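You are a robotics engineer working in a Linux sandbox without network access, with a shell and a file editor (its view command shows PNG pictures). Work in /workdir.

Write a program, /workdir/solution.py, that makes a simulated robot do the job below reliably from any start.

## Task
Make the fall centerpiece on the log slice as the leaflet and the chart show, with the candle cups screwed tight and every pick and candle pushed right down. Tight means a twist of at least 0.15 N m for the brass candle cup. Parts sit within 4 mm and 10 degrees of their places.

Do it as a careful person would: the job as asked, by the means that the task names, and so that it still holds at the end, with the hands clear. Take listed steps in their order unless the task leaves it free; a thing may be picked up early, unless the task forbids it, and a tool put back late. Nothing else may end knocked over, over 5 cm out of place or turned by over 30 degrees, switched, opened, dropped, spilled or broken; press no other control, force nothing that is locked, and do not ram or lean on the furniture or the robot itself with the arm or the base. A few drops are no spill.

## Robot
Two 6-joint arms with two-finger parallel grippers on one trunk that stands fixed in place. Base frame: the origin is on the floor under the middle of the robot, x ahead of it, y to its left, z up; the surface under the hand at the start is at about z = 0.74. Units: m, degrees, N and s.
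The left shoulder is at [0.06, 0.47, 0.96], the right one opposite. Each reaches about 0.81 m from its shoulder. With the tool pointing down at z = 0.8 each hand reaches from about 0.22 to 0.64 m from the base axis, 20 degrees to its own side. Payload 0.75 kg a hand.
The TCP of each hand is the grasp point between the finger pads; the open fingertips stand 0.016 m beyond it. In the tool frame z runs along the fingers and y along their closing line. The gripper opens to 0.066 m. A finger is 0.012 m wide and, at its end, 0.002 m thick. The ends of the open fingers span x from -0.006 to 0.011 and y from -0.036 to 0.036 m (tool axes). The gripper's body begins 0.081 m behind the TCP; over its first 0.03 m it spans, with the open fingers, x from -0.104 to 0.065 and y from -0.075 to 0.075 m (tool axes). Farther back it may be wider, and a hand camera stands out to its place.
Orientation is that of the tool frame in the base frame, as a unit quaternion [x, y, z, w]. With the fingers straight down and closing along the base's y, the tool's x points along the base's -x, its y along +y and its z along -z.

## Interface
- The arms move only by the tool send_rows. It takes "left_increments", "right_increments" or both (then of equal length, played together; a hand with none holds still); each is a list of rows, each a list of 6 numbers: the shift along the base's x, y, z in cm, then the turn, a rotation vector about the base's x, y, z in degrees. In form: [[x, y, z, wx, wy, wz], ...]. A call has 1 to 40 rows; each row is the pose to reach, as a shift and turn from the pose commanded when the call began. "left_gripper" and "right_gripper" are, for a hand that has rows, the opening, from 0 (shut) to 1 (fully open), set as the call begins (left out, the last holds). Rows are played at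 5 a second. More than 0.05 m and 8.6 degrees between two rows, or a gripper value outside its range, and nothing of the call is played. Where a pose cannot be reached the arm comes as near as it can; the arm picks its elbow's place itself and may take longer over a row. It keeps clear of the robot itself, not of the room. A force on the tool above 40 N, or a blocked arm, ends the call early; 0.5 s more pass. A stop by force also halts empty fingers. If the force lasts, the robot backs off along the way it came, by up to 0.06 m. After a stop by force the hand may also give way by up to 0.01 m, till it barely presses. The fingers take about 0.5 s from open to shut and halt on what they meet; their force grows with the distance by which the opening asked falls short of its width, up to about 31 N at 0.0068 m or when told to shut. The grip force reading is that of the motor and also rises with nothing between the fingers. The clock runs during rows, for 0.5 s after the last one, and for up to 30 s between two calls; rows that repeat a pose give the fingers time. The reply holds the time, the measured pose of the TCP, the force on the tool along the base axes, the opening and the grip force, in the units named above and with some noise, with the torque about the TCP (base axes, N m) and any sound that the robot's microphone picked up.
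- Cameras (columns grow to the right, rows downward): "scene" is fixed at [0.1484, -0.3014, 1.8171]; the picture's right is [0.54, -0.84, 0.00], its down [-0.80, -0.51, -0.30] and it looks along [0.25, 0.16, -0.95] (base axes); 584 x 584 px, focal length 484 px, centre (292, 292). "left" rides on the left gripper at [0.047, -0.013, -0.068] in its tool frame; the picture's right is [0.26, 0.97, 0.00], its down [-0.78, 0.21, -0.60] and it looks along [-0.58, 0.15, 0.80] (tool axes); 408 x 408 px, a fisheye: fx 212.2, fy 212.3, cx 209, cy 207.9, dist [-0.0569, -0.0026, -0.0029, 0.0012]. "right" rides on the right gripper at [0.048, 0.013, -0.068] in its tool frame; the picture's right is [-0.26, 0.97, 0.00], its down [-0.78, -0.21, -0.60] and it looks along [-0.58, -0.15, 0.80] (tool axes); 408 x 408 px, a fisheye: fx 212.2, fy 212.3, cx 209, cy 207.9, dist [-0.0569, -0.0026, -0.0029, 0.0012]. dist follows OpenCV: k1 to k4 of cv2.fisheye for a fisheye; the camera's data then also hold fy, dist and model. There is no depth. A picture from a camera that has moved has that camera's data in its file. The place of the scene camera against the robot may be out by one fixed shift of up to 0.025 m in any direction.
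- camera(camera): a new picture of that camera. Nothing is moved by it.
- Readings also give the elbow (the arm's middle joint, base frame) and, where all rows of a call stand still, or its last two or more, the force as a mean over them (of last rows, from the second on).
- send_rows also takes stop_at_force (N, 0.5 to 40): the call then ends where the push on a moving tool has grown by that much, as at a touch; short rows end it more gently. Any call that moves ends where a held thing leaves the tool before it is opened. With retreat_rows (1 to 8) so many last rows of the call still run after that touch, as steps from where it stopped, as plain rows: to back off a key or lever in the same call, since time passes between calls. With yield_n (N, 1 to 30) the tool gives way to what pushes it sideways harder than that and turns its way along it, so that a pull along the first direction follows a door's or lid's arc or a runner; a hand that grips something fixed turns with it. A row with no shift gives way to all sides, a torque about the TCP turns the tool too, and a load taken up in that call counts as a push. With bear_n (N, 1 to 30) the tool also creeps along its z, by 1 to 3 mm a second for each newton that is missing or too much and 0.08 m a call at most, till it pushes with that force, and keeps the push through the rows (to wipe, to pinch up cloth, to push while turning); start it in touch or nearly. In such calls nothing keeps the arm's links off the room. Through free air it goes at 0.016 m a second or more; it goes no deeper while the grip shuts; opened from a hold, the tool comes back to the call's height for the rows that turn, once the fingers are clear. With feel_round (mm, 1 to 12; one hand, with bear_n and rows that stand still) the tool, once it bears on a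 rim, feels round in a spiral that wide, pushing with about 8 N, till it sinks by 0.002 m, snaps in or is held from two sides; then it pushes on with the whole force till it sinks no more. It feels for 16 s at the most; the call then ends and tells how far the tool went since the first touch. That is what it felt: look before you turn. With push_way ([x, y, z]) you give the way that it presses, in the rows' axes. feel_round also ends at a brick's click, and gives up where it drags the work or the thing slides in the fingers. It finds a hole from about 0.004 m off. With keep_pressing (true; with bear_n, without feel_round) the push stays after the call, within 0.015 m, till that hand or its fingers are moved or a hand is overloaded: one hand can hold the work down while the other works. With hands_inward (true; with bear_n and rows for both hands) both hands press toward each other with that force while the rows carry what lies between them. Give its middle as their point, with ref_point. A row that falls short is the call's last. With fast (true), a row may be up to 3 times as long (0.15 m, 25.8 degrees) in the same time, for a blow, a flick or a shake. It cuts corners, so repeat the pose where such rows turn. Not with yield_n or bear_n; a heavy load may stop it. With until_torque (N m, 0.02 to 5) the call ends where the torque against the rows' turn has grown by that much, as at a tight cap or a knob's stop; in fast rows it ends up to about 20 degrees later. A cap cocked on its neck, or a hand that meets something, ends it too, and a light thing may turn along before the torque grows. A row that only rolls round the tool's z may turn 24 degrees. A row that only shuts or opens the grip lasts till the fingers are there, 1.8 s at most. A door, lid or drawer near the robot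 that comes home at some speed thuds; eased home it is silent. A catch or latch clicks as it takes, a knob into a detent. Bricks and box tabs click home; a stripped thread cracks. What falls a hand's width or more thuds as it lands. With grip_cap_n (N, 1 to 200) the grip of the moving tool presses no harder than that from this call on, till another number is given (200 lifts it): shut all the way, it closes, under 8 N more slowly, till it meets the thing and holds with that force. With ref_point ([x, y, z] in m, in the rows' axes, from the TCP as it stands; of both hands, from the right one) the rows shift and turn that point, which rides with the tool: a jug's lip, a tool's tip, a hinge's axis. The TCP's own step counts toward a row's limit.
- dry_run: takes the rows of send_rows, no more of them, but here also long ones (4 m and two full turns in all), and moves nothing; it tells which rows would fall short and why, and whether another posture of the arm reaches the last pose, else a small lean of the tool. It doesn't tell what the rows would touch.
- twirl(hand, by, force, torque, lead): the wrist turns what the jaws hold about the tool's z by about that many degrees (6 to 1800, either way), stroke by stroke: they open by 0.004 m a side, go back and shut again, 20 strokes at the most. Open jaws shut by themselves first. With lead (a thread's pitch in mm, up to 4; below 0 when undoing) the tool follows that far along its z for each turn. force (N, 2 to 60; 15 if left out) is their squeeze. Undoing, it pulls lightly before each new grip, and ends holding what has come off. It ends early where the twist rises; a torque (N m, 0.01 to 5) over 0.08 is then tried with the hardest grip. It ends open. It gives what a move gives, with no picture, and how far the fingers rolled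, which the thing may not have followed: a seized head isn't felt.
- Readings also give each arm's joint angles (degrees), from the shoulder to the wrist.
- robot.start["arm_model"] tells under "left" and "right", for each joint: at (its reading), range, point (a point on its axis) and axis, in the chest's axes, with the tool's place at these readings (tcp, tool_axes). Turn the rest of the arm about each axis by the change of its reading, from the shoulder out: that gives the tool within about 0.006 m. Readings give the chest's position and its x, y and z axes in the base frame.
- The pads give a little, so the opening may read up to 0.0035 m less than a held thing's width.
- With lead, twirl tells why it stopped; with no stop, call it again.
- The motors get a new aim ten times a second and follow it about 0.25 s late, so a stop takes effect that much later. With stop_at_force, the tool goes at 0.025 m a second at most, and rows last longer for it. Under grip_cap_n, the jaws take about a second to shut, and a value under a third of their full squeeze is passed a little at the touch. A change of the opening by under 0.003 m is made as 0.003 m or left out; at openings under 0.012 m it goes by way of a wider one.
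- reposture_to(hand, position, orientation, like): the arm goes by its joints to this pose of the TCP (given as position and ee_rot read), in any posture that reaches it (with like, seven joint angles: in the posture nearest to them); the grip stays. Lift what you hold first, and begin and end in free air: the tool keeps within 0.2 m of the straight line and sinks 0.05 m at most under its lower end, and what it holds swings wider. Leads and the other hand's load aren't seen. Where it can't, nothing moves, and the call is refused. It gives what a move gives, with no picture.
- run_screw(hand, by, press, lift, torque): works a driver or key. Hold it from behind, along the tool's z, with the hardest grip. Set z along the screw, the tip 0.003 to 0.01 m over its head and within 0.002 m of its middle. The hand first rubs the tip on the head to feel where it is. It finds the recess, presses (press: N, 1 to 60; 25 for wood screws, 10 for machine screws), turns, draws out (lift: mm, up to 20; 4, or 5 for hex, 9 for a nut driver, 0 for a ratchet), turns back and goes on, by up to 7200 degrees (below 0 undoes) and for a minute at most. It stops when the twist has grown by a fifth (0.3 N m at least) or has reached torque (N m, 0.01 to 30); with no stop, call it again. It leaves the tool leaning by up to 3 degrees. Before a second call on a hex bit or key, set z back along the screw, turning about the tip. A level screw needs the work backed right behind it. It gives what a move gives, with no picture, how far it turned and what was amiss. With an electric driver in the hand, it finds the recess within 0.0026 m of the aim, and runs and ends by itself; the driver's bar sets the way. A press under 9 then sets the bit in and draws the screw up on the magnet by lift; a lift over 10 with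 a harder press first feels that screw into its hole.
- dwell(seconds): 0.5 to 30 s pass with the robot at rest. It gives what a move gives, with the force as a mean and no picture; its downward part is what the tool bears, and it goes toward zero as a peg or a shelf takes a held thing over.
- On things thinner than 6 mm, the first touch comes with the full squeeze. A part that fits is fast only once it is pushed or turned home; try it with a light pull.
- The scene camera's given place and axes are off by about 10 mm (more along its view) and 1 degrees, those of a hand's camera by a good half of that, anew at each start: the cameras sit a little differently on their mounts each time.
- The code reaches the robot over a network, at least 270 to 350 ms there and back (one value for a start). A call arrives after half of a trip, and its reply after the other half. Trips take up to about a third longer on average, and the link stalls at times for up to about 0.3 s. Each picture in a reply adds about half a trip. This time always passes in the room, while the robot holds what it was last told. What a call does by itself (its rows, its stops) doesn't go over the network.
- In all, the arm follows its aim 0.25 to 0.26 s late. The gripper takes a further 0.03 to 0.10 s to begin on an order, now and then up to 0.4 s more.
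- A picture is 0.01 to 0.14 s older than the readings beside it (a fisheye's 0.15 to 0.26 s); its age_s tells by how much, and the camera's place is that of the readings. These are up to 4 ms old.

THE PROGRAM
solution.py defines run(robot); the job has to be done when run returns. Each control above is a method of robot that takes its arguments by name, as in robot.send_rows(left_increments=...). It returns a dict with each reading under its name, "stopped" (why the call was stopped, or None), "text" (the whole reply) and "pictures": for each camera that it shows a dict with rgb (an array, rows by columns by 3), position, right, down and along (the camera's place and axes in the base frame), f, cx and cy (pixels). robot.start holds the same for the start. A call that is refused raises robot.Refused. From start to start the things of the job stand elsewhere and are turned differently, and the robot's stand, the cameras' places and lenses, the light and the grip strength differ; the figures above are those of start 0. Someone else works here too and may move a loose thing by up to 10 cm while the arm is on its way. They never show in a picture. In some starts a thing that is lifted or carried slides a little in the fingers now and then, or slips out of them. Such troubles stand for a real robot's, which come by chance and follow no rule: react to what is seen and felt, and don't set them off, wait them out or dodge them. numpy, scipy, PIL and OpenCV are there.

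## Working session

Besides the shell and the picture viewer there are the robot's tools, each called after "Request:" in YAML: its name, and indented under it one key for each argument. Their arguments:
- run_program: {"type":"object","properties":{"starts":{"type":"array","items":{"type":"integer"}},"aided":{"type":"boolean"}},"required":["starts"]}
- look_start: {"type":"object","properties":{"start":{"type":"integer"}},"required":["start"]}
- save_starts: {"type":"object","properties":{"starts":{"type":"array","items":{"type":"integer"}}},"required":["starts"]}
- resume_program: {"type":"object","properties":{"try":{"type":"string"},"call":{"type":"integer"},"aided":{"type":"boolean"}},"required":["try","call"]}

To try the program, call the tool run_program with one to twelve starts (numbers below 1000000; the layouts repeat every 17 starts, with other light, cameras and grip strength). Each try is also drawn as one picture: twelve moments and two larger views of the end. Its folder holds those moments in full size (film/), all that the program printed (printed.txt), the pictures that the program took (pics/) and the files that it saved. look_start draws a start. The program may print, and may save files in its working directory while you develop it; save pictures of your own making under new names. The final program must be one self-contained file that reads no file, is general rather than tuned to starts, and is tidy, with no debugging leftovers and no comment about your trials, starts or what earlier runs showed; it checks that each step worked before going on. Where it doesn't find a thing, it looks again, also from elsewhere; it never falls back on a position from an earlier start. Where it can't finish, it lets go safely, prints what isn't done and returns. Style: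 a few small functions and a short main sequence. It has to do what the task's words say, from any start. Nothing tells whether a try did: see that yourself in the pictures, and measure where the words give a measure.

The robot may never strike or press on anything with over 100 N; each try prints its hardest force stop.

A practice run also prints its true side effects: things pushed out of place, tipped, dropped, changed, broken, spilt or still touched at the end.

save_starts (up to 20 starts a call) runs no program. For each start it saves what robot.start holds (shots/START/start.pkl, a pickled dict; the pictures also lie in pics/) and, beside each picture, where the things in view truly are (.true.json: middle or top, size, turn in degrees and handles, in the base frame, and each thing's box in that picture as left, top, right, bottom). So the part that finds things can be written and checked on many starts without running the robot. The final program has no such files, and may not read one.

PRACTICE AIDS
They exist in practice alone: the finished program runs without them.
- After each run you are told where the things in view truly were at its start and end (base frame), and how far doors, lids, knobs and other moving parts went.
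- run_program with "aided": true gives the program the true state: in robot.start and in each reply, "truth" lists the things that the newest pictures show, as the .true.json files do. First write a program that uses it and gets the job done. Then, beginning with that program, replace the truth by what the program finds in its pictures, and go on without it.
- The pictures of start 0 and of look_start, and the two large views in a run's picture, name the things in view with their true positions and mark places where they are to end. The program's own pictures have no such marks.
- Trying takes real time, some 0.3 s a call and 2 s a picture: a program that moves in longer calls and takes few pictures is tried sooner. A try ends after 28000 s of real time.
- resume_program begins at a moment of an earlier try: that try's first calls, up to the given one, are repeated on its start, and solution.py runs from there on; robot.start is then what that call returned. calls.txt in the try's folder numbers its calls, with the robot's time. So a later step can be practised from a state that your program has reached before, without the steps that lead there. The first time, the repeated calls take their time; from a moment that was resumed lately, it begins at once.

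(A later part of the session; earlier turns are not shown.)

Request:
run_program:
  starts: [0]
  aided: true

```text
start 0: the program ran to its end; ended at 17 s after 13 calls; force stops 0; side effects: none; picture: runs/003_start0/film.png
truly, at the start (base frame, m): drilled log slice middle [0.369, -0.123, 0.76], turned -94.0 degrees; green hydrangea pick middle [0.4, -0.348, 0.783], turned -90.0 degrees; orange pumpkin pick middle [0.4, -0.42, 0.782], turned -43.0 degrees; red rose pick middle [0.398, -0.492, 0.777], turned 4.0 degrees; pine cone pick middle [0.327, -0.347, 0.787], turned 51.0 degrees; orange pumpkin pick middle [0.287, -0.5, 0.774], turned 1.0 degrees; white rose pick middle [0.329, -0.421, 0.777], turned 145.0 degrees; white rose pick middle [0.33, 0.098, 0.777], turned -168.0 degrees; orange pumpkin pick middle [0.508, 0.307, 0.774], turned 43.0 degrees; pine cone pick middle [0.4, 0.097, 0.787], turned -74.0 degrees; red rose pick middle [0.241, 0.294, 0.753], turned 104.0 degrees; orange pumpkin pick middle [0.328, 0.17, 0.782], turned 20.0 degrees; green hydrangea pick middle [0.4, 0.17, 0.783], turned 67.0 degrees; little chalk sign middle [0.471, 0.17, 0.782], turned -90.0 degrees; yellow taper candle middle [0.472, -0.42, 0.807], turned -90.0 degrees; yellow taper candle middle [0.472, 0.098, 0.807], turned -90.0 degrees
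truly, at the end (base frame, m): drilled log slice middle [0.369, -0.123, 0.76], turned -94.0 degrees; green hydrangea pick middle [0.4, -0.348, 0.783], turned -90.0 degrees; orange pumpkin pick middle [0.4, -0.42, 0.782], turned -43.0 degrees; red rose pick middle [0.398, -0.492, 0.777], turned 4.0 degrees; pine cone pick middle [0.327, -0.347, 0.787], turned 51.0 degrees; orange pumpkin pick middle [0.287, -0.5, 0.774], turned 1.0 degrees; white rose pick middle [0.329, -0.421, 0.777], turned 145.0 degrees; white rose pick middle [0.33, 0.098, 0.777], turned -168.0 degrees; orange pumpkin pick middle [0.508, 0.307, 0.774], turned 43.0 degrees; pine cone pick middle [0.4, 0.097, 0.787], turned -74.0 degrees; red rose pick middle [0.241, 0.294, 0.753], turned 104.0 degrees; orange pumpkin pick middle [0.328, 0.17, 0.782], turned 20.0 degrees; green hydrangea pick middle [0.4, 0.17, 0.783], turned 67.0 degrees; little chalk sign middle [0.471, 0.17, 0.782], turned -90.0 degrees; yellow taper candle middle [0.472, -0.42, 0.807], turned -90.0 degrees; yellow taper candle middle [0.472, 0.098, 0.807], turned -90.0 degrees
0.05, 0.049, 0.058], 'yaw': 104.0, 'tilt': 64, 'foot_top_z': [0.713, 0.793]}, {'name': 'orange pumpkin pick', 'centre': [0.328, 0.17, 0.782], 'size': [0.043, 0.044, 0.067], 'yaw': 20.0, 'tilt': 0, 'foot_top_z': [0.748, 0.815]}, {'name': 'green hydrangea pick', 'centre': [0.4, 0.17, 0.783], 'size': [0.045, 0.045, 0.069], 'yaw': 67.0, 'tilt': 0, 'foot_top_z': [0.748, 0.817]}, {'name': 'little chalk sign', 'centre': [0.471, 0.17, 0.782], 'size': [0.058, 0.006, 0.067], 'yaw': -90.0, 'tilt': 2, 'foot_top_z': [0.748, 0.815]}, {'name': 'yellow taper candle', 'centre': [0.472, -0.42, 0.807], 'size': [0.021, 0.021, 0.119], 'yaw': -90.0, 'tilt': 0, 'foot_top_z': [0.748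, 0.867]}, {'name': 'yellow taper candle', 'centre': [0.472, 0.098, 0.807], 'size': [0.021, 0.021, 0.119], 'yaw': -90.0, 'tilt': 0, 'foot_top_z': [0.748, 0.867]}]
send_rows 0.6 1.6 [] None
  want [ 0.4  -0.1   0.93] got [0.3997, -0.103, 0.9299] [0.   0.11 0.11]
time_s: 1.6
left_position: [0.3657, 0.2034, 1.0113]
left_ee_rot: [0.002, 1.0, 0.009, -0.008]
left_force: [-0.1, 0.5, -0.9]
left_ft_torque: [0.01, -0.02, 0.0]
left_gripper_width: 0.066
left_grip_force: 0.0
left_joint angles: [41.2, 10.3, 0.0, 86.1, -0.1, 85.0, 40.9]
left_elbow: [0.145, 0.396, 1.244]
right_position: [0.3997, -0.103, 0.9299]
right_ee_rot: [-0.001, 1.0, 0.0, -0.001]
right_force: [-2.2, -3.2, -1.0]
right_ft_torque: [0.01, -0.06, 0.03]
right_gripper_width: 0.066
right_grip_force: 0.1
right_joint angles: [47.2, 31.1, 0.0, 69.8, 0.1, 79.3, 47.0]
right_elbow: [0.2001, -0.3189, 1.1861]
right joints allow a turn about the tool's z of: [120.0, -220.0]
chest position: [0.0001, -0.0001, 0.96]
chest axes: [[1.0, 0.0, 0.0], [0.0, 1.0, 0.0], [0.0, 0.0, 1.0]]
camera 0.51 None ['right'] None
taken
dict_keys(['stopped', 'text', 'taken', 'truth', 'pictures'])
send_rows 0.69 3.7 [] None
  want [ 0.42 -0.1   0.86] got [0.4189, -0.0951, 0.8652] [ 0.57 -0.57 -0.11]
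camera 0.51 None ['right'] None
send_rows 0.61 5.7 [] None
  want [ 0.42 -0.1   0.82] got [0.4205, -0.0999, 0.8197] [ 0.    0.   -0.11]
camera 0.51 None ['right'] None
send_rows 1.3 9.5 [] None
  want [ 0.45 -0.4   0.93] got [0.4505, -0.4002, 0.9219] [0.   1.26 0.11]
camera 0.5 None ['right'] None
send_rows 0.88 12.3 [] None
  want [ 0.3  -0.4   0.93] got [0.3012, -0.4011, 0.9384] [ 0.34 -0.57 -0.34]
camera 0.61 None ['right'] None
send_rows 1.01 15.3 [] None
  want [0.53 0.1  0.97] got [0.5288, 0.1041, 0.9655] [ 0.31  0.68 -0.27]
camera 0.5 None ['left'] None
camera 0.57 None ['scene'] None
```

```bash
cd /workdir; ls -R runs/003_start0 | head -50; head -c 900 runs/003_start0/printed.txt; echo; cat runs/003_start0/calls.txt | cut -c1-200; cat runs/003_start0/pics/*right.json | head -3
cat > /workdir/mont.py <<'E'
import sys,cv2,numpy as np
def mont(files,out,cols=3,scale=1.5):
    ims=[cv2.imread(f) if isinstance(f,str) else f for f in files]
    h=int(ims[0].shape[0]*scale); w=int(ims[0].shape[1]*scale)
    rows=(len(ims)+cols-1)//cols
    W=np.zeros((rows*h,cols*w,3),np.uint8)
    for i,im in enumerate(ims):
        t=cv2.resize(im,(w,h),interpolation=cv2.INTER_CUBIC if scale>=1 else cv2.INTER_AREA)
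        if isinstance(files[i],str): cv2.putText(t,files[i].split('/')[-1][:-4],(3,14),0,0.5,(0,255,255),1)
        W[i//cols*h:(i//cols+1)*h,i%cols*w:(i%cols+1)*w]=t
    cv2.imwrite(out,W)
if __name__=='__main__':
    mont(sys.argv[3:],'/tmp/m.png',int(sys.argv[1]),float(sys.argv[2]))
E
python3 mont.py 3 1.5 $(ls runs/003_start0/pics/*{right,left}.png | grep -v 000_)
```

```text
runs/003_start0:
calls.txt
film
film.png
log.pkl
pics
printed.txt
solution.py

runs/003_start0/film:
00_0s.png
01_0s.png
02_6s.png
03_6s.png
04_6s.png
05_12s.png
06_12s.png
07_16s.png
08_16s.png
09_16s.png
10_17s.png
11_17s.png

runs/003_start0/pics:
000_left.json
000_left.png
000_right.json
000_right.png
000_scene.json
000_scene.png
002_right.json
002_right.png
004_right.json
004_right.png
007_right.json
007_right.png
009_right.json
009_right.png
012_right.json
012_right.png
014_left.json
014_left.png
015_scene.json
015_scene.png
/workdir/runs/003_start0 True 2 ['Refused', 'start']
dict_keys(['stopped', 'text', 'time_s', 'left_position', 'left_ee_rot', 'left_force', 'left_ft_torque', 'left_gripper_width', 'left_grip_force', 'left_joint angles', 'left_elbow', 'right_position', 'right_ee_rot', 'right_force', 'right_ft_torque', 'right_gripper_width', 'right_grip_force', 'right_joint angles', 'right_elbow', 'chest position', 'chest axes', 'truth', 'pictures', 'arm_model'])
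[{'name': 'drilled log slice', 'centre': [0.369, -0.123, 0.76], 'size': [0.299, 0.299, 0.04], 'yaw': -94.0, 'tilt': 0, 'foot_top_z': [0.74, 0.78]}, {'name': 'green hydrangea pick', 'centre': [0.4, -0.348, 0.783], 'size': [0.045, 0.045, 0.069], 'yaw': -90.0, 'tilt': 0, 'foot_top_z': [0.748, 0.817]}, {'name': 'orange pumpkin pick', 'centre': [0.4, -0.42, 0.782], 'size': [0.043, 0.044, 0.067], 'yaw': -43.0, 'tilt': 0, 'foot_top_z': [0.748, 0.815]}, {'
1 1.6 s send_rows
2 1.9 s camera
3 3.7 s send_rows
4 4.1 s camera
5 5.7 s send_rows
6 6.1 s camera
7 9.5 s send_rows
8 9.9 s camera
9 12.3 s send_rows
10 12.7 s camera
11 15.3 s send_rows
12 15.7 s camera
13 16.3 s camera
{"position": [0.3376, -0.1468, 1.026], "right": [0.2491, 0.9682, -0.0198], "down": [0.7865, -0.1904, 0.5875], "along": [0.5651, -0.1618, -0.809], "f": 212.2, "cx": 209.0, "cy": 207.9, "fy": 212.3, "dist": [-0.0569, -0.0026, -0.0029, 0.0012], "model": "fisheye", "age_s": 0.201}{"position": [0.3526, -0.0901, 0.997], "right": [0.2528, 0.9675, -0.0005], "down": [0.7773, -0.2028, 0.5955], "along": [0.5761, -0.1508, -0.8034], "f": 212.2, "cx": 209.0, "cy": 207.9, "fy": 212.3, "dist": [-0.0569, -0.0026, -0.0029, 0.0012], "model": "fisheye", "age_s": 0.184}{"position": [0.3704, -0.0832, 0.9317], "right": [0.2563, 0.9665, 0.0122], "down": [0.7691, -0.2116, 0.6031], "along": [0.5854, -0.1452, -0.7977], "f": 212.2, "cx": 209.0, "cy": 207.9, "fy": 212.3, "dist": [-0.0569, -0.0026, -0.0029, 0.0012], "model": "fisheye", "age_s": 0.189}{"position": [0.3724, -0.0875, 0.8866], "right": [0.2559, 0.9667, -0.0006], "down": [0.7752, -0.2049, 0.5975], "along": [0.5775, -0.1533, -0.8019], "f": 212.2, "cx": 209.0, "cy": 207.9, "fy": 212.3, "dist": [-0.0569, -0.0026, -0.0029, 0.0012], "model": "fisheye", "age_s": 0.202}{"position": [0.4043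, -0.3874, 0.9899], "right": [0.2536, 0.9673, -0.0054], "down": [0.7886, -0.2035, 0.5802], "along": [0.5601, -0.1514, -0.8145], "f": 212.2, "cx": 209.0, "cy": 207.9, "fy": 212.3, "dist": [-0.0569, -0.0026, -0.0029, 0.0012], "model": "fisheye", "age_s": 0.178}{"position": [0.2523, -0.3887, 1.0048], "right": [0.2599, 0.9656, 0.0069], "down": [0.7674, -0.2109, 0.6055], "along": [0.5861, -0.1521, -0.7958], "f": 212.2, "cx": 209.0, "cy": 207.9, "fy": 212.3, "dist": [-0.0569, -0.0026, -0.0029, 0.0012], "model": "fisheye", "age_s": 0.201}
```

View /tmp/m.png

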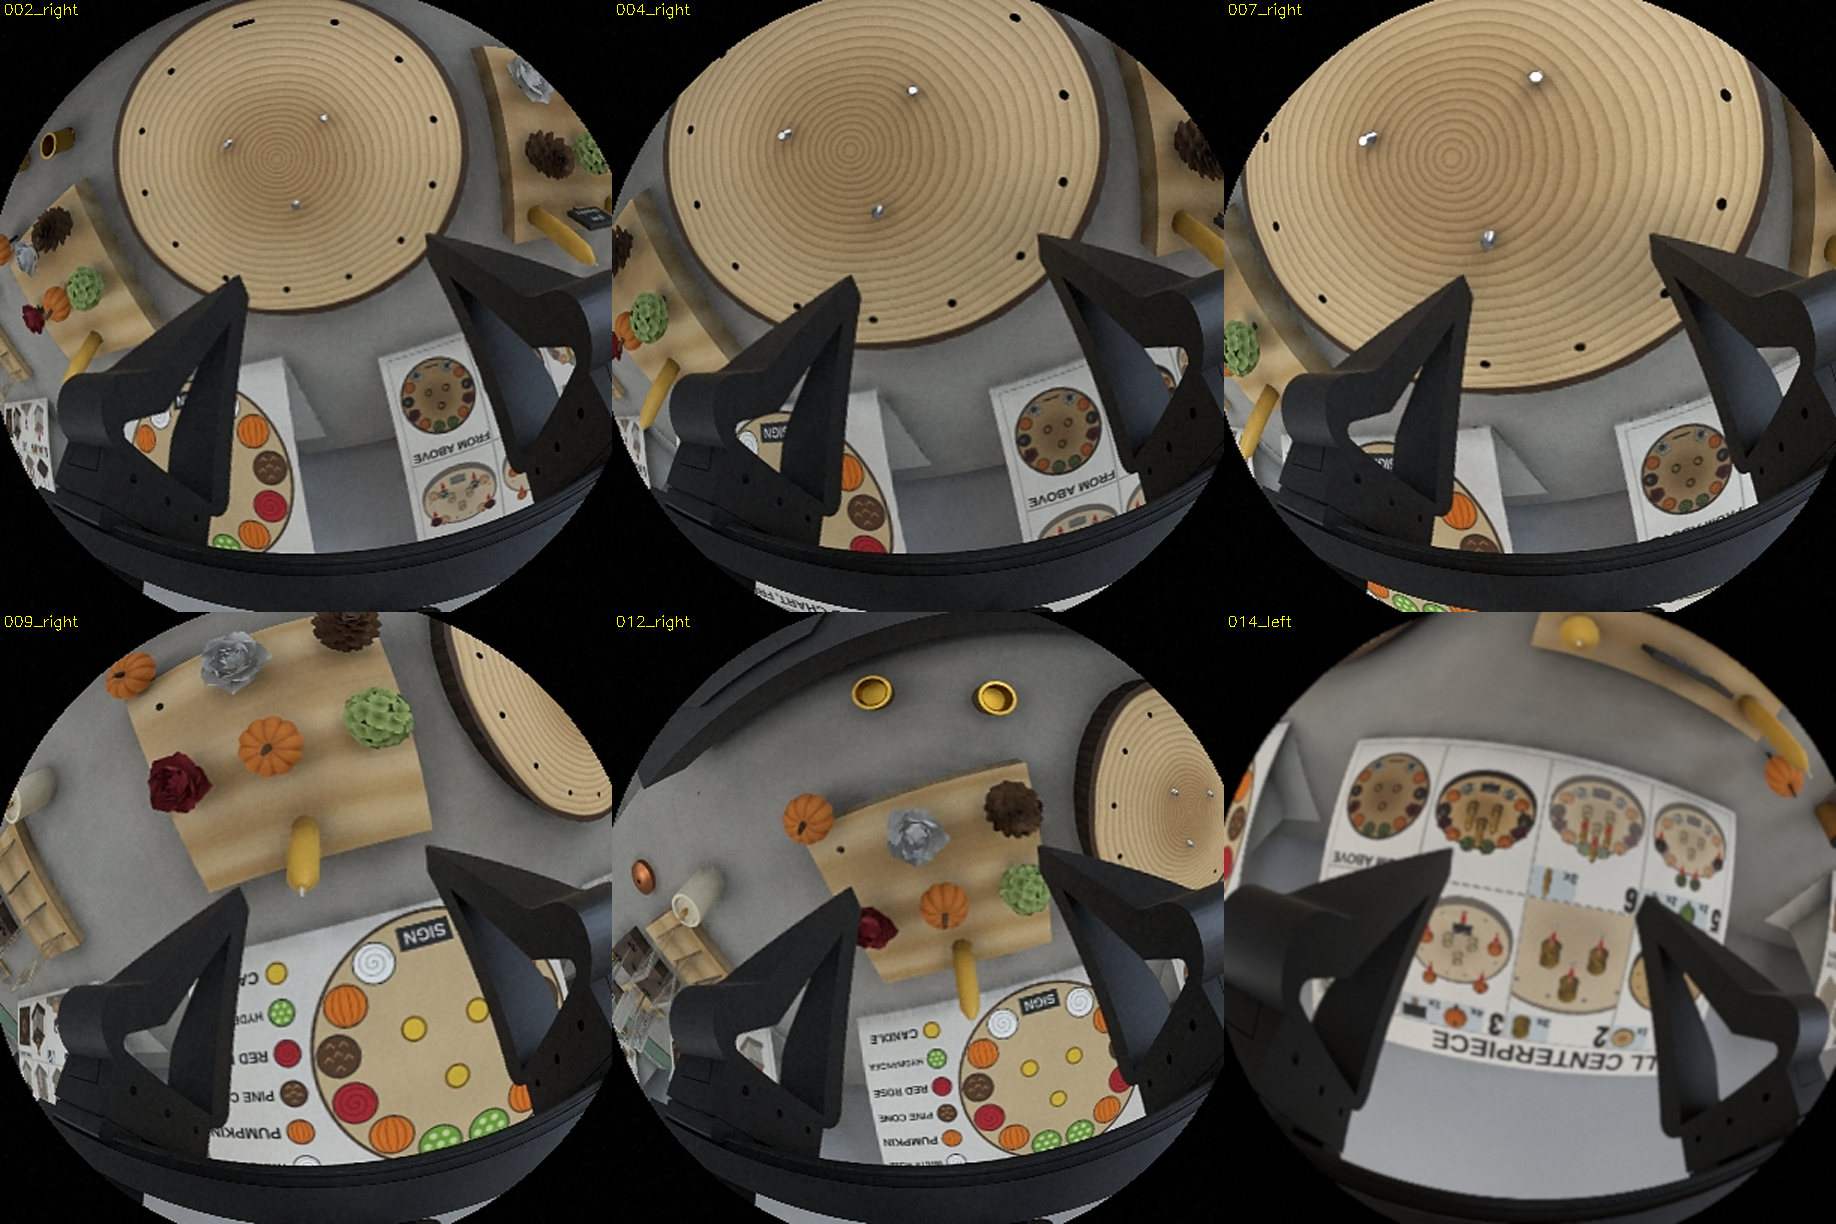

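```bash
mkdir -p /workdir/dev; cd /workdir; cat > dev/base.py <<'E'
import numpy as np, pickle, time, os, sys, cv2
from scipy.spatial.transform import Rotation as Rot
DOWN=Rot.from_quat([0,1,0,0])
def ori(yaw=0,pitch=0,roll=0):
    return Rot.from_euler('z',yaw,degrees=True)*Rot.from_euler('y',-pitch,degrees=True)*Rot.from_euler('x',roll,degrees=True)*DOWN
class Rec:
    def __init__(s,robot): s.robot=robot; s.r=robot.start; s.log=[('start',{},robot.start)]
    def call(s,name,**k):
        r=getattr(s.robot,name)(**k); s.log.append((name,k,r))
        if 'right_position' in r: s.r=r
        if r.get('stopped'): print('STOPPED',name,r['stopped'])
        return r
    def pose(s,h): return np.array(s.r[h+'_position']),Rot.from_quat(s.r[h+'_ee_rot'])
    def rows(s,h,p,R,step=0.03,hold=1):
        p0,R0=s.pose(h)
        d=np.array(p)-p0; w=(R*R0.inv()).as_rotvec(degrees=True)
        n=min(38,int(max(np.linalg.norm(d)/step,np.linalg.norm(w)/7))+1)
        rows=[list(np.r_[d*100,w]*(i+1)/n) for i in range(n)]
        return rows+[rows[-1]]*hold
    def move(s,h,p,R,step=0.03,hold=1,**k):
        return s.call('send_rows',**{h+'_increments':s.rows(h,p,R,step,hold)},**k)
    def inc(s,h,rows,**k): return s.call('send_rows',**{h+'_increments':rows},**k)
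    def pic(s,c): return s.call('camera',camera=c)['pictures'][c]
    def save(s): pickle.dump(s.log,open('log.pkl','wb'))
E
cat > solution.py <<'E'
import sys; sys.path.insert(0,'/workdir/dev')
from base import *
def run(robot):
    S=Rec(robot); rng=np.random.default_rng(1)
    c=np.array([t for t in robot.start['truth'] if 'log' in t['name']][0]['centre'])
    for h,o,sg in (('right','left',-1),('left','right',1)):
        S.move(o,[0.35,-sg*0.45,1.0],ori())
        S.pic('scene')
        for i in range(45):
            yaw=rng.uniform(-100,100)-sg*40; pit=rng.uniform(-35,30); roll=rng.uniform(-20,20)
            R=ori(yaw,pit,roll)
            along=R.apply([-0.45,0.15*sg,0.88]); d=rng.uniform(0.17,0.27)
            cam=np.r_[c[:2]+rng.uniform(-.05,.05,2),0.78]-along*d
            p=cam-R.apply([0.047,-0.013*sg,-0.068])
            p[2]=max(p[2],0.86)
            rows=S.rows(h,p,R)
            r=S.call('dry_run',**{h+'_increments':rows})
            if i<3: print(r['text'], {k:v for k,v in r.items() if k not in('text','truth')})
            S.move(h,p,R,hold=2); S.pic(h)
            print(h,i,np.round(S.pose(h)[0]-p,4),np.round((S.pose(h)[1]*R.inv()).as_rotvec(degrees=True),1),S.r[h+'_joint angles'],S.r[h+'_force'])
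        S.move(h,[S.pose(h)[0][0],S.pose(h)[0][1],1.0],ori())
    S.save()
E
```

```text
(no output)
```

Request:
run_program:
  starts: [0,4,7]
  aided: true

```text
start 0: the program ran to its end; ended at 342 s after 276 calls; force stops 0; side effects: none; picture: runs/004_start0/film.png
truly, at the start (base frame, m): drilled log slice middle [0.369, -0.123, 0.76], turned -94.0 degrees; green hydrangea pick middle [0.4, -0.348, 0.783], turned -90.0 degrees; orange pumpkin pick middle [0.4, -0.42, 0.782], turned -43.0 degrees; red rose pick middle [0.398, -0.492, 0.777], turned 4.0 degrees; pine cone pick middle [0.327, -0.347, 0.787], turned 51.0 degrees; orange pumpkin pick middle [0.287, -0.5, 0.774], turned 1.0 degrees; white rose pick middle [0.329, -0.421, 0.777], turned 145.0 degrees; white rose pick middle [0.33, 0.098, 0.777], turned -168.0 degrees; orange pumpkin pick middle [0.508, 0.307, 0.774], turned 43.0 degrees; pine cone pick middle [0.4, 0.097, 0.787], turned -74.0 degrees; red rose pick middle [0.241, 0.294, 0.753], turned 104.0 degrees; orange pumpkin pick middle [0.328, 0.17, 0.782], turned 20.0 degrees; green hydrangea pick middle [0.4, 0.17, 0.783], turned 67.0 degrees; little chalk sign middle [0.471, 0.17, 0.782], turned -90.0 degrees; yellow taper candle middle [0.472, -0.42, 0.807], turned -90.0 degrees; yellow taper candle middle [0.472, 0.098, 0.807], turned -90.0 degrees
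truly, at the end (base frame, m): drilled log slice middle [0.369, -0.123, 0.76], turned -94.0 degrees; green hydrangea pick middle [0.4, -0.348, 0.783], turned -90.0 degrees; orange pumpkin pick middle [0.4, -0.42, 0.782], turned -43.0 degrees; red rose pick middle [0.398, -0.492, 0.777], turned 4.0 degrees; pine cone pick middle [0.327, -0.347, 0.787], turned 51.0 degrees; orange pumpkin pick middle [0.287, -0.5, 0.774], turned 1.0 degrees; white rose pick middle [0.329, -0.421, 0.777], turned 145.0 degrees; white rose pick middle [0.33, 0.098, 0.777], turned -168.0 degrees; orange pumpkin pick middle [0.508, 0.307, 0.774], turned 43.0 degrees; pine cone pick middle [0.4, 0.097, 0.787], turned -74.0 degrees; orange pumpkin pick middle [0.328, 0.17, 0.782], turned 20.0 degrees; green hydrangea pick middle [0.4, 0.17, 0.783], turned 67.0 degrees; little chalk sign middle [0.471, 0.17, 0.782], turned -90.0 degrees; yellow taper candle middle [0.472, -0.42, 0.807], turned -90.0 degrees; yellow taper candle middle [0.472, 0.098, 0.807], turned -90.0 degrees; yellow taper candle middle [0.472, 0.242, 0.807], turned -90.0 degrees
.4, 95.9, 37.2] [-0.2, -1.4, 0.6]
left 23 [-0.0226  0.0904  0.0547] [-30.4   5.7  32.7] [65.1, 60.8, 0.0, 15.6, 2.4, 95.9, 37.2] [0.7, -0.1, 0.0]
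left 24 [-0.0416  0.0364  0.0047] [-35.6  20.6  94. ] [65.1, 60.8, 0.0, 15.5, 2.2, 96.2, 37.2] [0.7, -1.3, 0.8]
left 25 [ 0.0053  0.0486 -0.0091] [ -5.5  -9.7 -24.1] [65.1, 60.8, 0.0, 16.6, 2.2, 95.6, 37.2] [1.0, -3.1, 0.6]
left 26 [-0.0197  0.028   0.0489] [-16.4  -1.4  59.7] [65.1, 61.5, 0.0, 13.8, 2.1, 97.6, 37.1] [-1.0, 1.5, 0.3]
left 27 [ 0.0018  0.0033 -0.016 ] [ 0.9  1.2 -0.5] [69.3, 62.3, 0.0, 24.7, -11.3, 81.0, 24.7] [2.1, -7.0, -0.5]
left 28 [-0.0856  0.025  -0.0319] [-23.7 -23.6  68.9] [69.3, 64.5, 0.0, 17.2, -10.0, 85.8, 20.1] [0.0, 0.5, -0.5]
left 29 [-0.0139  0.06   -0.0544] [  2.  -16.4 -50.8] [69.2, 65.6, 0.0, 14.8, -9.8, 87.2, 20.1] [-0.3, 2.5, 0.8]
left 30 [0.0028 0.0008 0.0016] [0.2 2.3 1.1] [46.2, 67.3, 0.0, 14.2, 29.7, 98.9, -57.4] [-1.2, 1.2, 1.0]
left 31 [ 0.0009  0.0039 -0.0131] [ 2.6 -0.4 -0.5] [62.3, 41.4, 0.0, 73.2, 4.7, 36.3, 24.6] [2.4, -2.8, -1.4]
left 32 [-0.0046 -0.0019  0.0048] [-0.3  2.5  0.4] [44.1, 36.2, 0.0, 74.9, 31.2, 57.9, -54.0] [-1.6, 0.8, -1.4]
left 33 [0.0289 0.0522 0.0125] [ -7.9   0.4 -31.5] [65.9, 65.3, 0.0, 16.4, -11.6, 90.4, 37.6] [-0.8, 2.9, 0.2]
left 34 [0.0222 0.1164 0.0207] [-12.9   9.5 -68.1] [65.9, 65.7, 0.0, 15.7, -11.9, 90.7, 38.4] [-0.3, 1.6, 0.9]
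left 35 [0.0156 0.0253 0.0125] [ 16.1 -19.9 -60.7] [65.9, 66.6, 0.0, 13.7, -11.1, 92.1, 41.1] [-0.7, 1.4, 0.3]
left 36 [-0.0026  0.005  -0.0406] [-40.1 -20.  105.3] [65.9, 66.7, 0.0, 13.6, -10.9, 92.4, 40.3] [-0.5, 1.2, 1.0]
left 37 [-0.0157 -0.0022 -0.054 ] [-10.    1.7  55.4] [65.7, 65.4, 0.0, 16.2, -9.8, 91.7, 22.8] [-0.4, 0.5, -1.9]
left 38 [0.0477 0.0412 0.0258] [  7.8  -3.4 -51.3] [65.7, 65.3, 0.0, 15.0, -9.9, 92.6, 30.7] [-0.2, 3.0, 0.7]
left 39 [-0.0244  0.0671 -0.0521] [-24.7 -21.4  86.2] [65.8, 65.6, 0.0, 14.2, -9.9, 93.1, 30.7] [-2.0, 1.2, 0.7]
left 40 [-0.0063  0.0383 -0.0108] [-21.5 -13.   30.8] [65.8, 65.7, 0.0, 15.0, -10.0, 92.7, 30.5] [0.1, -1.6, -0.1]
left 41 [ 0.0313  0.0649 -0.0116] [  9.3   2.6 -69.6] [65.9, 65.7, 0.0, 15.6, -10.0, 92.6, 31.3] [1.1, 0.3, -0.3]
left 42 [-0.031   0.0062 -0.0287] [-16.4  -9.1  74.8] [66.0, 65.6, 0.0, 16.2, -9.4, 92.4, 28.5] [1.3, -3.1, -1.4]
left 43 [-0.0052  0.0127 -0.0221] [ 5.7 -5.  13.5] [64.3, 65.4, 0.0, 15.0, -3.5, 91.9, 19.1] [-0.3, -0.9, -1.2]
left 44 [ 0.0035 -0.0005  0.0157] [-1.2  0.3 -1.1] [79.2, 16.0, 0.0, 107.4, -35.2, 35.6, 33.3] [0.7, -3.0, -0.1]

start 4: the program ran to its end; ended at 314 s after 276 calls; force stops 0; side effects: none; picture: runs/004_start4/film.png
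truly, at the start (base frame, m): drilled log slice middle [0.459, -0.132, 0.76], turned -89.0 degrees; green hydrangea pick middle [0.55, -0.348, 0.783], turned -90.0 degrees; orange pumpkin pick middle [0.55, -0.42, 0.782], turned -43.0 degrees; red rose pick middle [0.59, -0.559, 0.753], turned -17.0 degrees; pine cone pick middle [0.477, -0.347, 0.787], turned 51.0 degrees; orange pumpkin pick middle [0.542, -0.583, 0.774], turned -23.0 degrees; white rose pick middle [0.479, -0.421, 0.777], turned 145.0 degrees; white rose pick middle [0.48, 0.098, 0.777], turned -168.0 degrees; orange pumpkin pick middle [0.596, 0.302, 0.774], turned 39.0 degrees; pine cone pick middle [0.55, 0.097, 0.787], turned -74.0 degrees; red rose pick middle [0.387, 0.231, 0.753], turned 152.0 degrees; orange pumpkin pick middle [0.429, 0.187, 0.757], turned -21.0 degrees; green hydrangea pick middle [0.55, 0.17, 0.783], turned 67.0 degrees; little chalk sign middle [0.621, 0.17, 0.782], turned -90.0 degrees; yellow taper candle middle [0.622, -0.42, 0.807], turned -90.0 degrees; yellow taper candle middle [0.622, 0.098, 0.807], turned -90.0 degrees
truly, at the end (base frame, m): drilled log slice middle [0.459, -0.132, 0.76], turned -89.0 degrees; green hydrangea pick middle [0.55, -0.348, 0.783], turned -90.0 degrees; orange pumpkin pick middle [0.55, -0.42, 0.782], turned -43.0 degrees; red rose pick middle [0.59, -0.559, 0.753], turned -17.0 degrees; pine cone pick middle [0.477, -0.347, 0.787], turned 51.0 degrees; orange pumpkin pick middle [0.542, -0.583, 0.774], turned -23.0 degrees; white rose pick middle [0.479, -0.421, 0.777], turned 145.0 degrees; white rose pick middle [0.48, 0.098, 0.777], turned -168.0 degrees; orange pumpkin pick middle [0.596, 0.302, 0.774], turned 39.0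 degrees; pine cone pick middle [0.55, 0.097, 0.787], turned -74.0 degrees; red rose pick middle [0.387, 0.231, 0.753], turned 152.0 degrees; orange pumpkin pick middle [0.429, 0.187, 0.757], turned -21.0 degrees; green hydrangea pick middle [0.55, 0.17, 0.783], turned 67.0 degrees; little chalk sign middle [0.621, 0.17, 0.782], turned -90.0 degrees; yellow taper candle middle [0.622, -0.42, 0.807], turned -90.0 degrees; yellow taper candle middle [0.622, 0.098, 0.807], turned -90.0 degrees
 14.7, -11.5, 88.5, 45.7] [2.0, -1.8, -1.2]
left 23 [-0.0534  0.1016  0.0239] [-34.  -10.1  40. ] [64.5, 64.4, 0.0, 15.6, -11.5, 88.0, 45.8] [0.9, -2.9, -1.1]
left 24 [-0.0726  0.0474 -0.0219] [-48.5   7.4  98.8] [64.5, 64.1, 0.0, 15.3, -11.5, 88.5, 45.1] [-0.6, 0.5, -1.4]
left 25 [-0.0255  0.0593 -0.0295] [ -1.8 -23.2 -14.1] [64.4, 64.1, 0.0, 15.3, -11.5, 88.5, 45.1] [-1.4, 0.8, -0.3]
left 26 [-0.0499  0.0363  0.0318] [-24.4 -14.6  67.7] [64.4, 63.7, 0.0, 14.1, -11.2, 89.1, 44.4] [-1.0, 1.1, 0.7]
left 27 [-0.0396  0.0379  0.025 ] [-5.7  3.5 24.1] [64.4, 63.9, 0.0, 13.8, -11.2, 89.2, 43.7] [-1.6, 0.8, 1.8]
left 28 [-0.1222  0.0637 -0.0076] [-22.5 -24.8  97.2] [64.0, 64.3, 0.0, 13.0, -10.8, 89.6, 42.3] [-0.2, 0.8, 0.6]
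left 29 [-0.0506  0.0985 -0.0307] [ -0.4 -16.  -23.1] [64.0, 64.4, 0.0, 12.8, -10.8, 89.7, 42.3] [-1.0, 0.9, 1.0]
left 30 [-0.0527 -0.0206  0.0057] [ 6.5 -2.4 42.4] [50.0, 64.1, 0.0, 17.5, 15.2, 83.7, -16.9] [0.9, -1.6, 0.2]
left 31 [-0.0007  0.0045 -0.0136] [ 1.8  0.1 -0.3] [54.5, 53.4, 0.0, 50.4, 10.0, 47.4, 15.3] [4.3, -5.2, -1.6]
left 32 [-0.0008 -0.004   0.0173] [-1.4  1.9 -0. ] [38.3, 55.3, 0.0, 36.9, 29.0, 76.3, -50.2] [-5.9, 4.0, -1.1]
left 33 [0.0464 0.091  0.0163] [-17.2   1.2 -53.8] [51.7, 66.1, 0.0, 14.7, 3.1, 81.4, 3.0] [-1.6, 2.5, 0.2]
left 34 [0.0402 0.1562 0.0239] [-20.3   8.7 -90.9] [51.7, 66.8, 0.0, 13.5, 2.5, 82.0, 4.0] [0.3, 1.3, 0.6]
left 35 [0.0345 0.0644 0.0122] [  4.  -27.  -80.2] [52.0, 67.8, 0.0, 12.3, 2.2, 82.8, 7.7] [0.2, 0.2, -0.3]
left 36 [ 0.0171  0.0439 -0.041 ] [-45.6  -3.5  87.7] [52.1, 67.6, 0.0, 12.6, 2.1, 82.6, 7.7] [0.4, 0.1, -0.9]
left 37 [ 0.0058  0.0357 -0.0532] [-19.7  10.   51.4] [52.1, 67.7, 0.0, 12.3, 1.9, 83.2, 7.3] [0.5, 0.0, 0.0]
left 38 [0.063  0.0759 0.0099] [ -2.5  -6.9 -60.3] [52.9, 65.4, 0.0, 18.6, 1.2, 79.6, 10.4] [3.9, -3.6, 0.0]
left 39 [-0.0087  0.102  -0.0563] [-32.6 -10.4  79.3] [52.9, 66.0, 0.0, 15.0, 1.1, 82.3, 10.5] [-0.5, 1.8, 0.8]
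left 40 [ 0.0084  0.0748 -0.0233] [-30.9  -6.5  23.2] [52.9, 67.4, 0.0, 14.5, 1.1, 82.6, 10.5] [1.1, -1.6, 0.0]
left 41 [ 0.0424  0.0985 -0.025 ] [  0.1  -2.2 -77.2] [53.7, 66.4, 0.0, 17.3, -0.1, 81.2, 13.6] [1.2, -1.8, -1.4]
left 42 [-0.0166  0.0391 -0.0217] [-25.3  -0.6  71.3] [53.7, 66.3, 0.0, 14.3, 0.0, 83.3, 13.5] [-1.8, 1.5, 1.0]
left 43 [ 0.0097  0.0517 -0.0218] [-2.4 -6.2 17.8] [53.7, 66.7, 0.0, 13.5, 0.0, 83.8, 13.0] [-1.0, 0.9, 0.4]
left 44 [-0.0003 -0.0004 -0.004 ] [ 0.8  0.7 -1. ] [68.1, 23.9, 0.0, 98.4, -27.6, 33.5, 16.7] [1.8, -2.3, -1.4]

start 7: the program ran to its end; ended at 314 s after 276 calls; force stops 0; side effects: none; picture: runs/004_start7/film.png
truly, at the start (base frame, m): drilled log slice middle [0.43, 0.032, 0.76], turned -92.0 degrees; green hydrangea pick middle [0.5, -0.198, 0.783], turned -90.0 degrees; orange pumpkin pick middle [0.5, -0.27, 0.782], turned -43.0 degrees; red rose pick middle [0.549, -0.391, 0.766], turned -21.0 degrees; pine cone pick middle [0.427, -0.197, 0.787], turned 51.0 degrees; orange pumpkin pick middle [0.346, -0.523, 0.764], turned 96.0 degrees; white rose pick middle [0.429, -0.271, 0.777], turned 145.0 degrees; white rose pick middle [0.43, 0.248, 0.777], turned -168.0 degrees; orange pumpkin pick middle [0.51, 0.428, 0.774], turned 147.0 degrees; pine cone pick middle [0.501, 0.247, 0.787], turned -74.0 degrees; red rose pick middle [0.426, 0.393, 0.777], turned -27.0 degrees; orange pumpkin pick middle [0.428, 0.32, 0.782], turned 20.0 degrees; green hydrangea pick middle [0.5, 0.32, 0.783], turned 67.0 degrees; little chalk sign middle [0.571, 0.32, 0.782], turned -90.0 degrees; yellow taper candle middle [0.572, -0.27, 0.807], turned -90.0 degrees; yellow taper candle middle [0.572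, 0.248, 0.807], turned -90.0 degrees
truly, at the end (base frame, m): drilled log slice middle [0.43, 0.032, 0.76], turned -92.0 degrees; green hydrangea pick middle [0.5, -0.198, 0.783], turned -90.0 degrees; orange pumpkin pick middle [0.5, -0.27, 0.782], turned -43.0 degrees; red rose pick middle [0.549, -0.391, 0.766], turned -21.0 degrees; pine cone pick middle [0.427, -0.197, 0.787], turned 51.0 degrees; orange pumpkin pick middle [0.346, -0.523, 0.764], turned 96.0 degrees; white rose pick middle [0.429, -0.271, 0.777], turned 145.0 degrees; white rose pick middle [0.43, 0.248, 0.777], turned -168.0 degrees; orange pumpkin pick middle [0.51, 0.428, 0.774], turned 147.0 degrees; pine cone pick middle [0.501, 0.247, 0.787], turned -74.0 degrees; red rose pick middle [0.426, 0.393, 0.777], turned -27.0 degrees; orange pumpkin pick middle [0.428, 0.32, 0.782], turned 20.0 degrees; green hydrangea pick middle [0.5, 0.32, 0.783], turned 67.0 degrees; little chalk sign middle [0.571, 0.32, 0.782], turned -90.0 degrees; yellow taper candle middle [0.572, -0.27, 0.807], turned -90.0 degrees; yellow taper candle middle [0.572, 0.248, 0.807], turned -90.0 degrees
7, 64.0, 0.0, 17.3, 7.0, 107.3, 54.0] [-2.5, 2.9, 0.1]
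left 23 [0.0252 0.0559 0.0174] [-16.1   6.2  65.3] [48.4, 64.9, 0.0, 15.0, 6.6, 108.4, 52.5] [-2.3, 2.6, 1.4]
left 24 [ 0.0046  0.     -0.0332] [-22.3  10.7 126. ] [48.7, 65.0, 0.0, 14.7, 6.2, 108.6, 51.2] [-0.8, 0.3, 0.8]
left 25 [-0.0001  0.0003 -0.0085] [ 0.6  0.1 -0.1] [53.2, 43.5, 0.0, 49.5, 6.9, 89.2, 49.4] [4.8, -4.8, -0.1]
left 26 [0.0003 0.0018 0.0083] [-0.1  2.2  0.5] [53.8, 49.9, 0.0, 44.4, -4.6, 94.2, -33.8] [2.3, -2.8, 0.8]
left 27 [-0.0017 -0.0001 -0.0083] [ 1.7 -0.1 -0.5] [57.1, 31.4, 0.0, 81.3, -12.2, 53.7, 17.7] [2.7, -3.7, -1.0]
left 28 [-0.0393  0.0089 -0.0119] [-9.9 -9.2 29.7] [50.2, 62.3, 0.0, 16.4, 1.3, 105.1, -37.7] [-2.6, 2.7, 0.1]
left 29 [ 0.0149  0.0188 -0.0214] [  2.8   1.  -32.7] [53.2, 63.4, 0.0, 11.3, 0.8, 105.5, 23.9] [-0.1, -0.3, -1.2]
left 30 [-0.0053 -0.0013  0.0121] [-0.5  2.8  0.4] [30.6, 43.6, 0.0, 58.2, 28.4, 89.0, -81.6] [-4.6, 2.3, -0.1]
left 31 [ 0.0035  0.0019 -0.0072] [ 2.3 -0.  -0.3] [44.8, 26.2, 0.0, 99.8, 24.4, 28.8, -8.4] [3.0, -1.4, -0.9]
left 32 [-0.006  -0.002   0.0089] [-1.1  1.7  0.2] [24.8, 28.3, 0.0, 88.2, 34.3, 62.3, -75.5] [-3.4, 1.5, 0.5]
left 33 [ 0.0062  0.0039 -0.0021] [ 2.7  0.5 -1.2] [59.7, 53.5, 0.0, 43.1, -17.3, 90.9, 62.2] [-3.0, 5.4, -0.7]
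left 34 [-0.0065  0.0489  0.0017] [ -3.4   8.6 -28.4] [61.6, 67.3, 0.0, 17.6, -19.6, 105.6, 69.3] [-1.8, 2.9, 0.7]
left 35 [ 0.0022 -0.0002 -0.0064] [ 1.  -0.1  1.2] [48.8, 37.0, 0.0, 73.8, 8.2, 60.8, 85.4] [3.7, -2.7, -0.1]
left 36 [-0.0032 -0.0063 -0.0199] [-8.6 -6.1 88.7] [48.5, 64.7, 0.0, 14.2, 2.9, 117.4, 4.9] [-1.0, 1.0, 0.3]
left 37 [-0.0063 -0.0051 -0.0093] [ 0.6  1.3 -1.1] [50.2, 32.2, 0.0, 69.6, -5.8, 70.2, -47.8] [3.2, -4.6, 1.0]
left 38 [0.0037 0.0067 0.0091] [ 3.1 -0.1  0.5] [58.4, 37.5, 0.0, 71.1, -10.3, 69.2, 80.3] [-1.1, 2.6, 0.8]
left 39 [-0.0354  0.0116 -0.0359] [ -6.8 -12.2  64.8] [54.1, 62.4, 0.0, 16.9, -2.2, 108.7, -2.5] [-2.7, 2.5, -0.7]
left 40 [-0.0068 -0.0072  0.0078] [-4.9  1.5  5.7] [54.1, 63.9, 0.0, 14.8, -6.6, 110.5, -9.2] [-0.7, 2.3, 0.6]
left 41 [ 0.0017  0.004  -0.0111] [ 3.1  0.9 -0. ] [60.2, 46.2, 0.0, 53.5, -14.0, 81.6, 99.2] [0.7, -1.7, -0.3]
left 42 [-0.0052 -0.0051  0.0103] [2.  3.1 0.8] [50.0, 49.0, 0.0, 40.9, -6.3, 95.9, -62.3] [-2.9, 2.5, -0.3]
left 43 [ 0.0002  0.001  -0.01  ] [ 1.9  0.2 -0.1] [47.2, 35.5, 0.0, 69.5, 7.8, 68.4, -13.2] [4.9, -4.3, -1.4]
left 44 [0.0056 0.002  0.0114] [-0.6 -0.5  0. ] [60.1, -3.3, 0.0, 135.4, -35.2, 20.9, 20.0] [1.9, -2.4, 0.0]
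```

```bash
cd /workdir; grep -m3 -A3 -i "row" runs/004_start0/printed.txt | cut -c1-400 | head -8; cat > /tmp/k.py <<'E'
import pickle,numpy as np
from scipy.spatial.transform import Rotation as Rot
np.set_printoptions(precision=4,suppress=True,linewidth=150)
for s in [0,2,5]:
  d=pickle.load(open(f'/workdir/shots/{s}/start.pkl','rb'))
  for h in ['left','right']:
    m=d['arm_model'][h]; P=np.array(m['point']+[m['tcp']]); A=np.array(m['axis']); T=np.array(m['tool_axes']).T.copy()
    for j in range(6,-1,-1):
        if j==2: continue
        R=Rot.from_rotvec(-A[j]/np.linalg.norm(A[j])*np.radians(m['at'][j]))
        P[j+1:]=R.apply(P[j+1:]-P[j])+P[j]; A[j+1:]=R.apply(A[j+1:]) if j<6 else A[j+1:]; T=R.as_matrix()@T
    if s==0: print(h); print(np.c_[P[:7],A]); print(T)
    print(P[7],P[5])
for s in range(17):
  d=pickle.load(open(f'/workdir/shots/{s}/start.pkl','rb'))
  o=[]
  for h in ['left','right']:
    c=d['pictures'][h]; R=Rot.from_quat(d[h+'_ee_rot'])
    o+=[R.inv().apply(c['position']-np.array(d[h+'_position'])),R.inv().apply(c['along']).round(2),c['f'],c['cx'],c['cy'],c['rgb'].shape[0]]
  print(s,*o, d['pictures']['left']['dist'] if s<3 else '')
E
python3 /tmp/k.py
```

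```text
every row is in reach {'stopped': None, 'every row is in reach': '', 'pictures': {}}
right 0 [ 0.0024 -0.0028  0.0033] [0.1 0.3 0.5] [79.1, -1.1, 0.0, 132.9, -41.6, 42.9, 69.4] [0.8, 1.5, -1.6]
every row is in reach {'stopped': None, 'every row is in reach': '', 'pictures': {}}
right 1 [-0.0061  0.0009 -0.0019] [ 0.1  1.4 -0.6] [47.8, 32.5, 0.0, 80.4, -5.1, 74.2, -55.4] [-2.2, -2.2, -0.7]
every row is in reach {'stopped': None, 'every row is in reach': '', 'pictures': {}}
right 2 [ 0.004  -0.0014 -0.0034] [-2.6  0.4 -0.1] [71.0, 20.2, 0.0, 101.1, -20.7, 63.3, 75.9] [-0.1, 1.2, -0.6]
right 3 [-0.0028  0.0007  0.0026] [-0.6 -0.3 -1.2] [45.3, 30.3, 0.0, 79.7, 21.2, 69.4, 59.9] [-2.9, -3.1, 0.5]
right 4 [-0.0003  0.0032 -0.0056] [-2.   2.8  0.9] [42.6, 30.3, 0.0, 84.5, 13.2, 71.0, -95.3] [2.5, 3.0, -0.7]
left
[[ 0.06    0.47   -0.048   0.      0.     -1.    ]
 [ 0.06    0.47    0.     -0.0001  1.      0.    ]
 [ 0.06    0.47    0.      0.      0.      0.    ]
 [ 0.1195  0.47    0.3    -0.0001  1.     -0.    ]
 [ 0.1196  0.47    0.5     0.0001  0.     -1.    ]
 [ 0.1196  0.47    0.6    -0.0001  1.      0.    ]
 [ 0.1195  0.47    0.7047  0.0002  0.     -1.    ]]
[[ 1.      0.0006 -0.001 ]
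 [-0.0007  1.     -0.    ]
 [ 0.0009 -0.      1.    ]]
[0.1194 0.47   0.7997] [0.1196 0.47   0.6   ]
right
[[ 0.06   -0.47   -0.0481  0.      0.      1.    ]
 [ 0.06   -0.47    0.      0.      1.      0.    ]
 [ 0.06   -0.47    0.      0.      0.      0.    ]
 [ 0.1195 -0.47    0.3     0.      1.     -0.    ]
 [ 0.1195 -0.47    0.5     0.0001  0.0001  1.    ]
 [ 0.1195 -0.47    0.6    -0.0001  1.      0.    ]
 [ 0.1195 -0.47    0.7047  0.     -0.      1.    ]]
[[ 1.     -0.0008 -0.0008]
 [ 0.0008  1.     -0.    ]
 [ 0.0008  0.      1.    ]]
[ 0.1195 -0.47    0.7998] [ 0.1195 -0.47    0.6   ]
[0.1195 0.47   0.7998] [0.1196 0.47   0.6   ]
[ 0.1196 -0.47    0.7997] [ 0.1196 -0.47    0.6   ]
[0.1195 0.47   0.7997] [0.1195 0.4701 0.6   ]
[ 0.1194 -0.47    0.7997] [ 0.1195 -0.47    0.6   ]
0 [ 0.0481 -0.0137 -0.0677] [-0.58  0.15  0.8 ] 212.2 209.0 207.9 408 [ 0.0477  0.0127 -0.0674] [-0.58 -0.15  0.8 ] 212.2 209.0 207.9 408 [-0.0569 -0.0026 -0.0029  0.0012]
1 [ 0.0485 -0.0135 -0.0676] [-0.58  0.15  0.8 ] 212.2 209.0 207.9 408 [ 0.048   0.0126 -0.0672] [-0.58 -0.15  0.8 ] 212.2 209.0 207.9 408 [-0.0569 -0.0026 -0.0029  0.0012]
2 [ 0.0486 -0.0134 -0.0676] [-0.58  0.15  0.8 ] 212.2 209.0 207.9 408 [ 0.0476  0.0128 -0.0672] [-0.58 -0.15  0.8 ] 212.2 209.0 207.9 408 [-0.0569 -0.0026 -0.0029  0.0012]
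3 [ 0.0486 -0.0136 -0.0675] [-0.58  0.15  0.8 ] 212.2 209.0 207.9 408 [ 0.0478  0.0125 -0.0669] [-0.58 -0.15  0.8 ] 212.2 209.0 207.9 408 
4 [ 0.0486 -0.0135 -0.0677] [-0.58  0.15  0.8 ] 212.2 209.0 207.9 408 [ 0.0479  0.0125 -0.0672] [-0.58 -0.15  0.8 ] 212.2 209.0 207.9 408 
5 [ 0.0489 -0.0138 -0.0675] [-0.58  0.15  0.8 ] 212.2 209.0 207.9 408 [ 0.0476  0.0125 -0.067 ] [-0.58 -0.15  0.8 ] 212.2 209.0 207.9 408 
6 [ 0.0486 -0.0134 -0.0676] [-0.58  0.15  0.8 ] 212.2 209.0 207.9 408 [ 0.0476  0.0128 -0.0671] [-0.58 -0.15  0.8 ] 212.2 209.0 207.9 408 
7 [ 0.0488 -0.0136 -0.0674] [-0.58  0.15  0.8 ] 212.2 209.0 207.9 408 [ 0.048   0.0127 -0.0672] [-0.58 -0.15  0.8 ] 212.2 209.0 207.9 408 
8 [ 0.0484 -0.0133 -0.0676] [-0.58  0.15  0.8 ] 212.2 209.0 207.9 408 [ 0.0478  0.0126 -0.0669] [-0.58 -0.15  0.8 ] 212.2 209.0 207.9 408 
9 [ 0.0483 -0.0135 -0.0676] [-0.58  0.15  0.8 ] 212.2 209.0 207.9 408 [ 0.0477  0.0125 -0.0672] [-0.58 -0.15  0.8 ] 212.2 209.0 207.9 408 
10 [ 0.0486 -0.0134 -0.0678] [-0.58  0.15  0.8 ] 212.2 209.0 207.9 408 [ 0.048   0.0125 -0.0672] [-0.58 -0.15  0.8 ] 212.2 209.0 207.9 408 
11 [ 0.0483 -0.0137 -0.0676] [-0.58  0.15  0.8 ] 212.2 209.0 207.9 408 [ 0.0479  0.0126 -0.0673] [-0.58 -0.15  0.8 ] 212.2 209.0 207.9 408 
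12 [ 0.0486 -0.0136 -0.0678] [-0.57  0.15  0.8 ] 212.2 209.0 207.9 408 [ 0.0476  0.0124 -0.067 ] [-0.58 -0.15  0.8 ] 212.2 209.0 207.9 408 
13 [ 0.0485 -0.0132 -0.0678] [-0.58  0.15  0.8 ] 212.2 209.0 207.9 408 [ 0.0479  0.0126 -0.0673] [-0.58 -0.15  0.8 ] 212.2 209.0 207.9 408 
14 [ 0.0484 -0.0135 -0.0676] [-0.58  0.15  0.8 ] 212.2 209.0 207.9 408 [ 0.0476  0.0125 -0.0674] [-0.58 -0.15  0.8 ] 212.2 209.0 207.9 408 
15 [ 0.0489 -0.0135 -0.0675] [-0.58  0.15  0.8 ] 212.2 209.0 207.9 408 [ 0.0481  0.0126 -0.0675] [-0.58 -0.15  0.8 ] 212.2 209.0 207.9 408 
16 [ 0.0486 -0.0134 -0.0675] [-0.58  0.15  0.8 ] 212.2 209.0 207.9 408 [ 0.0451  0.0121 -0.0637] [-0.58 -0.15  0.8 ] 212.2 209.0 207.9 408 
```

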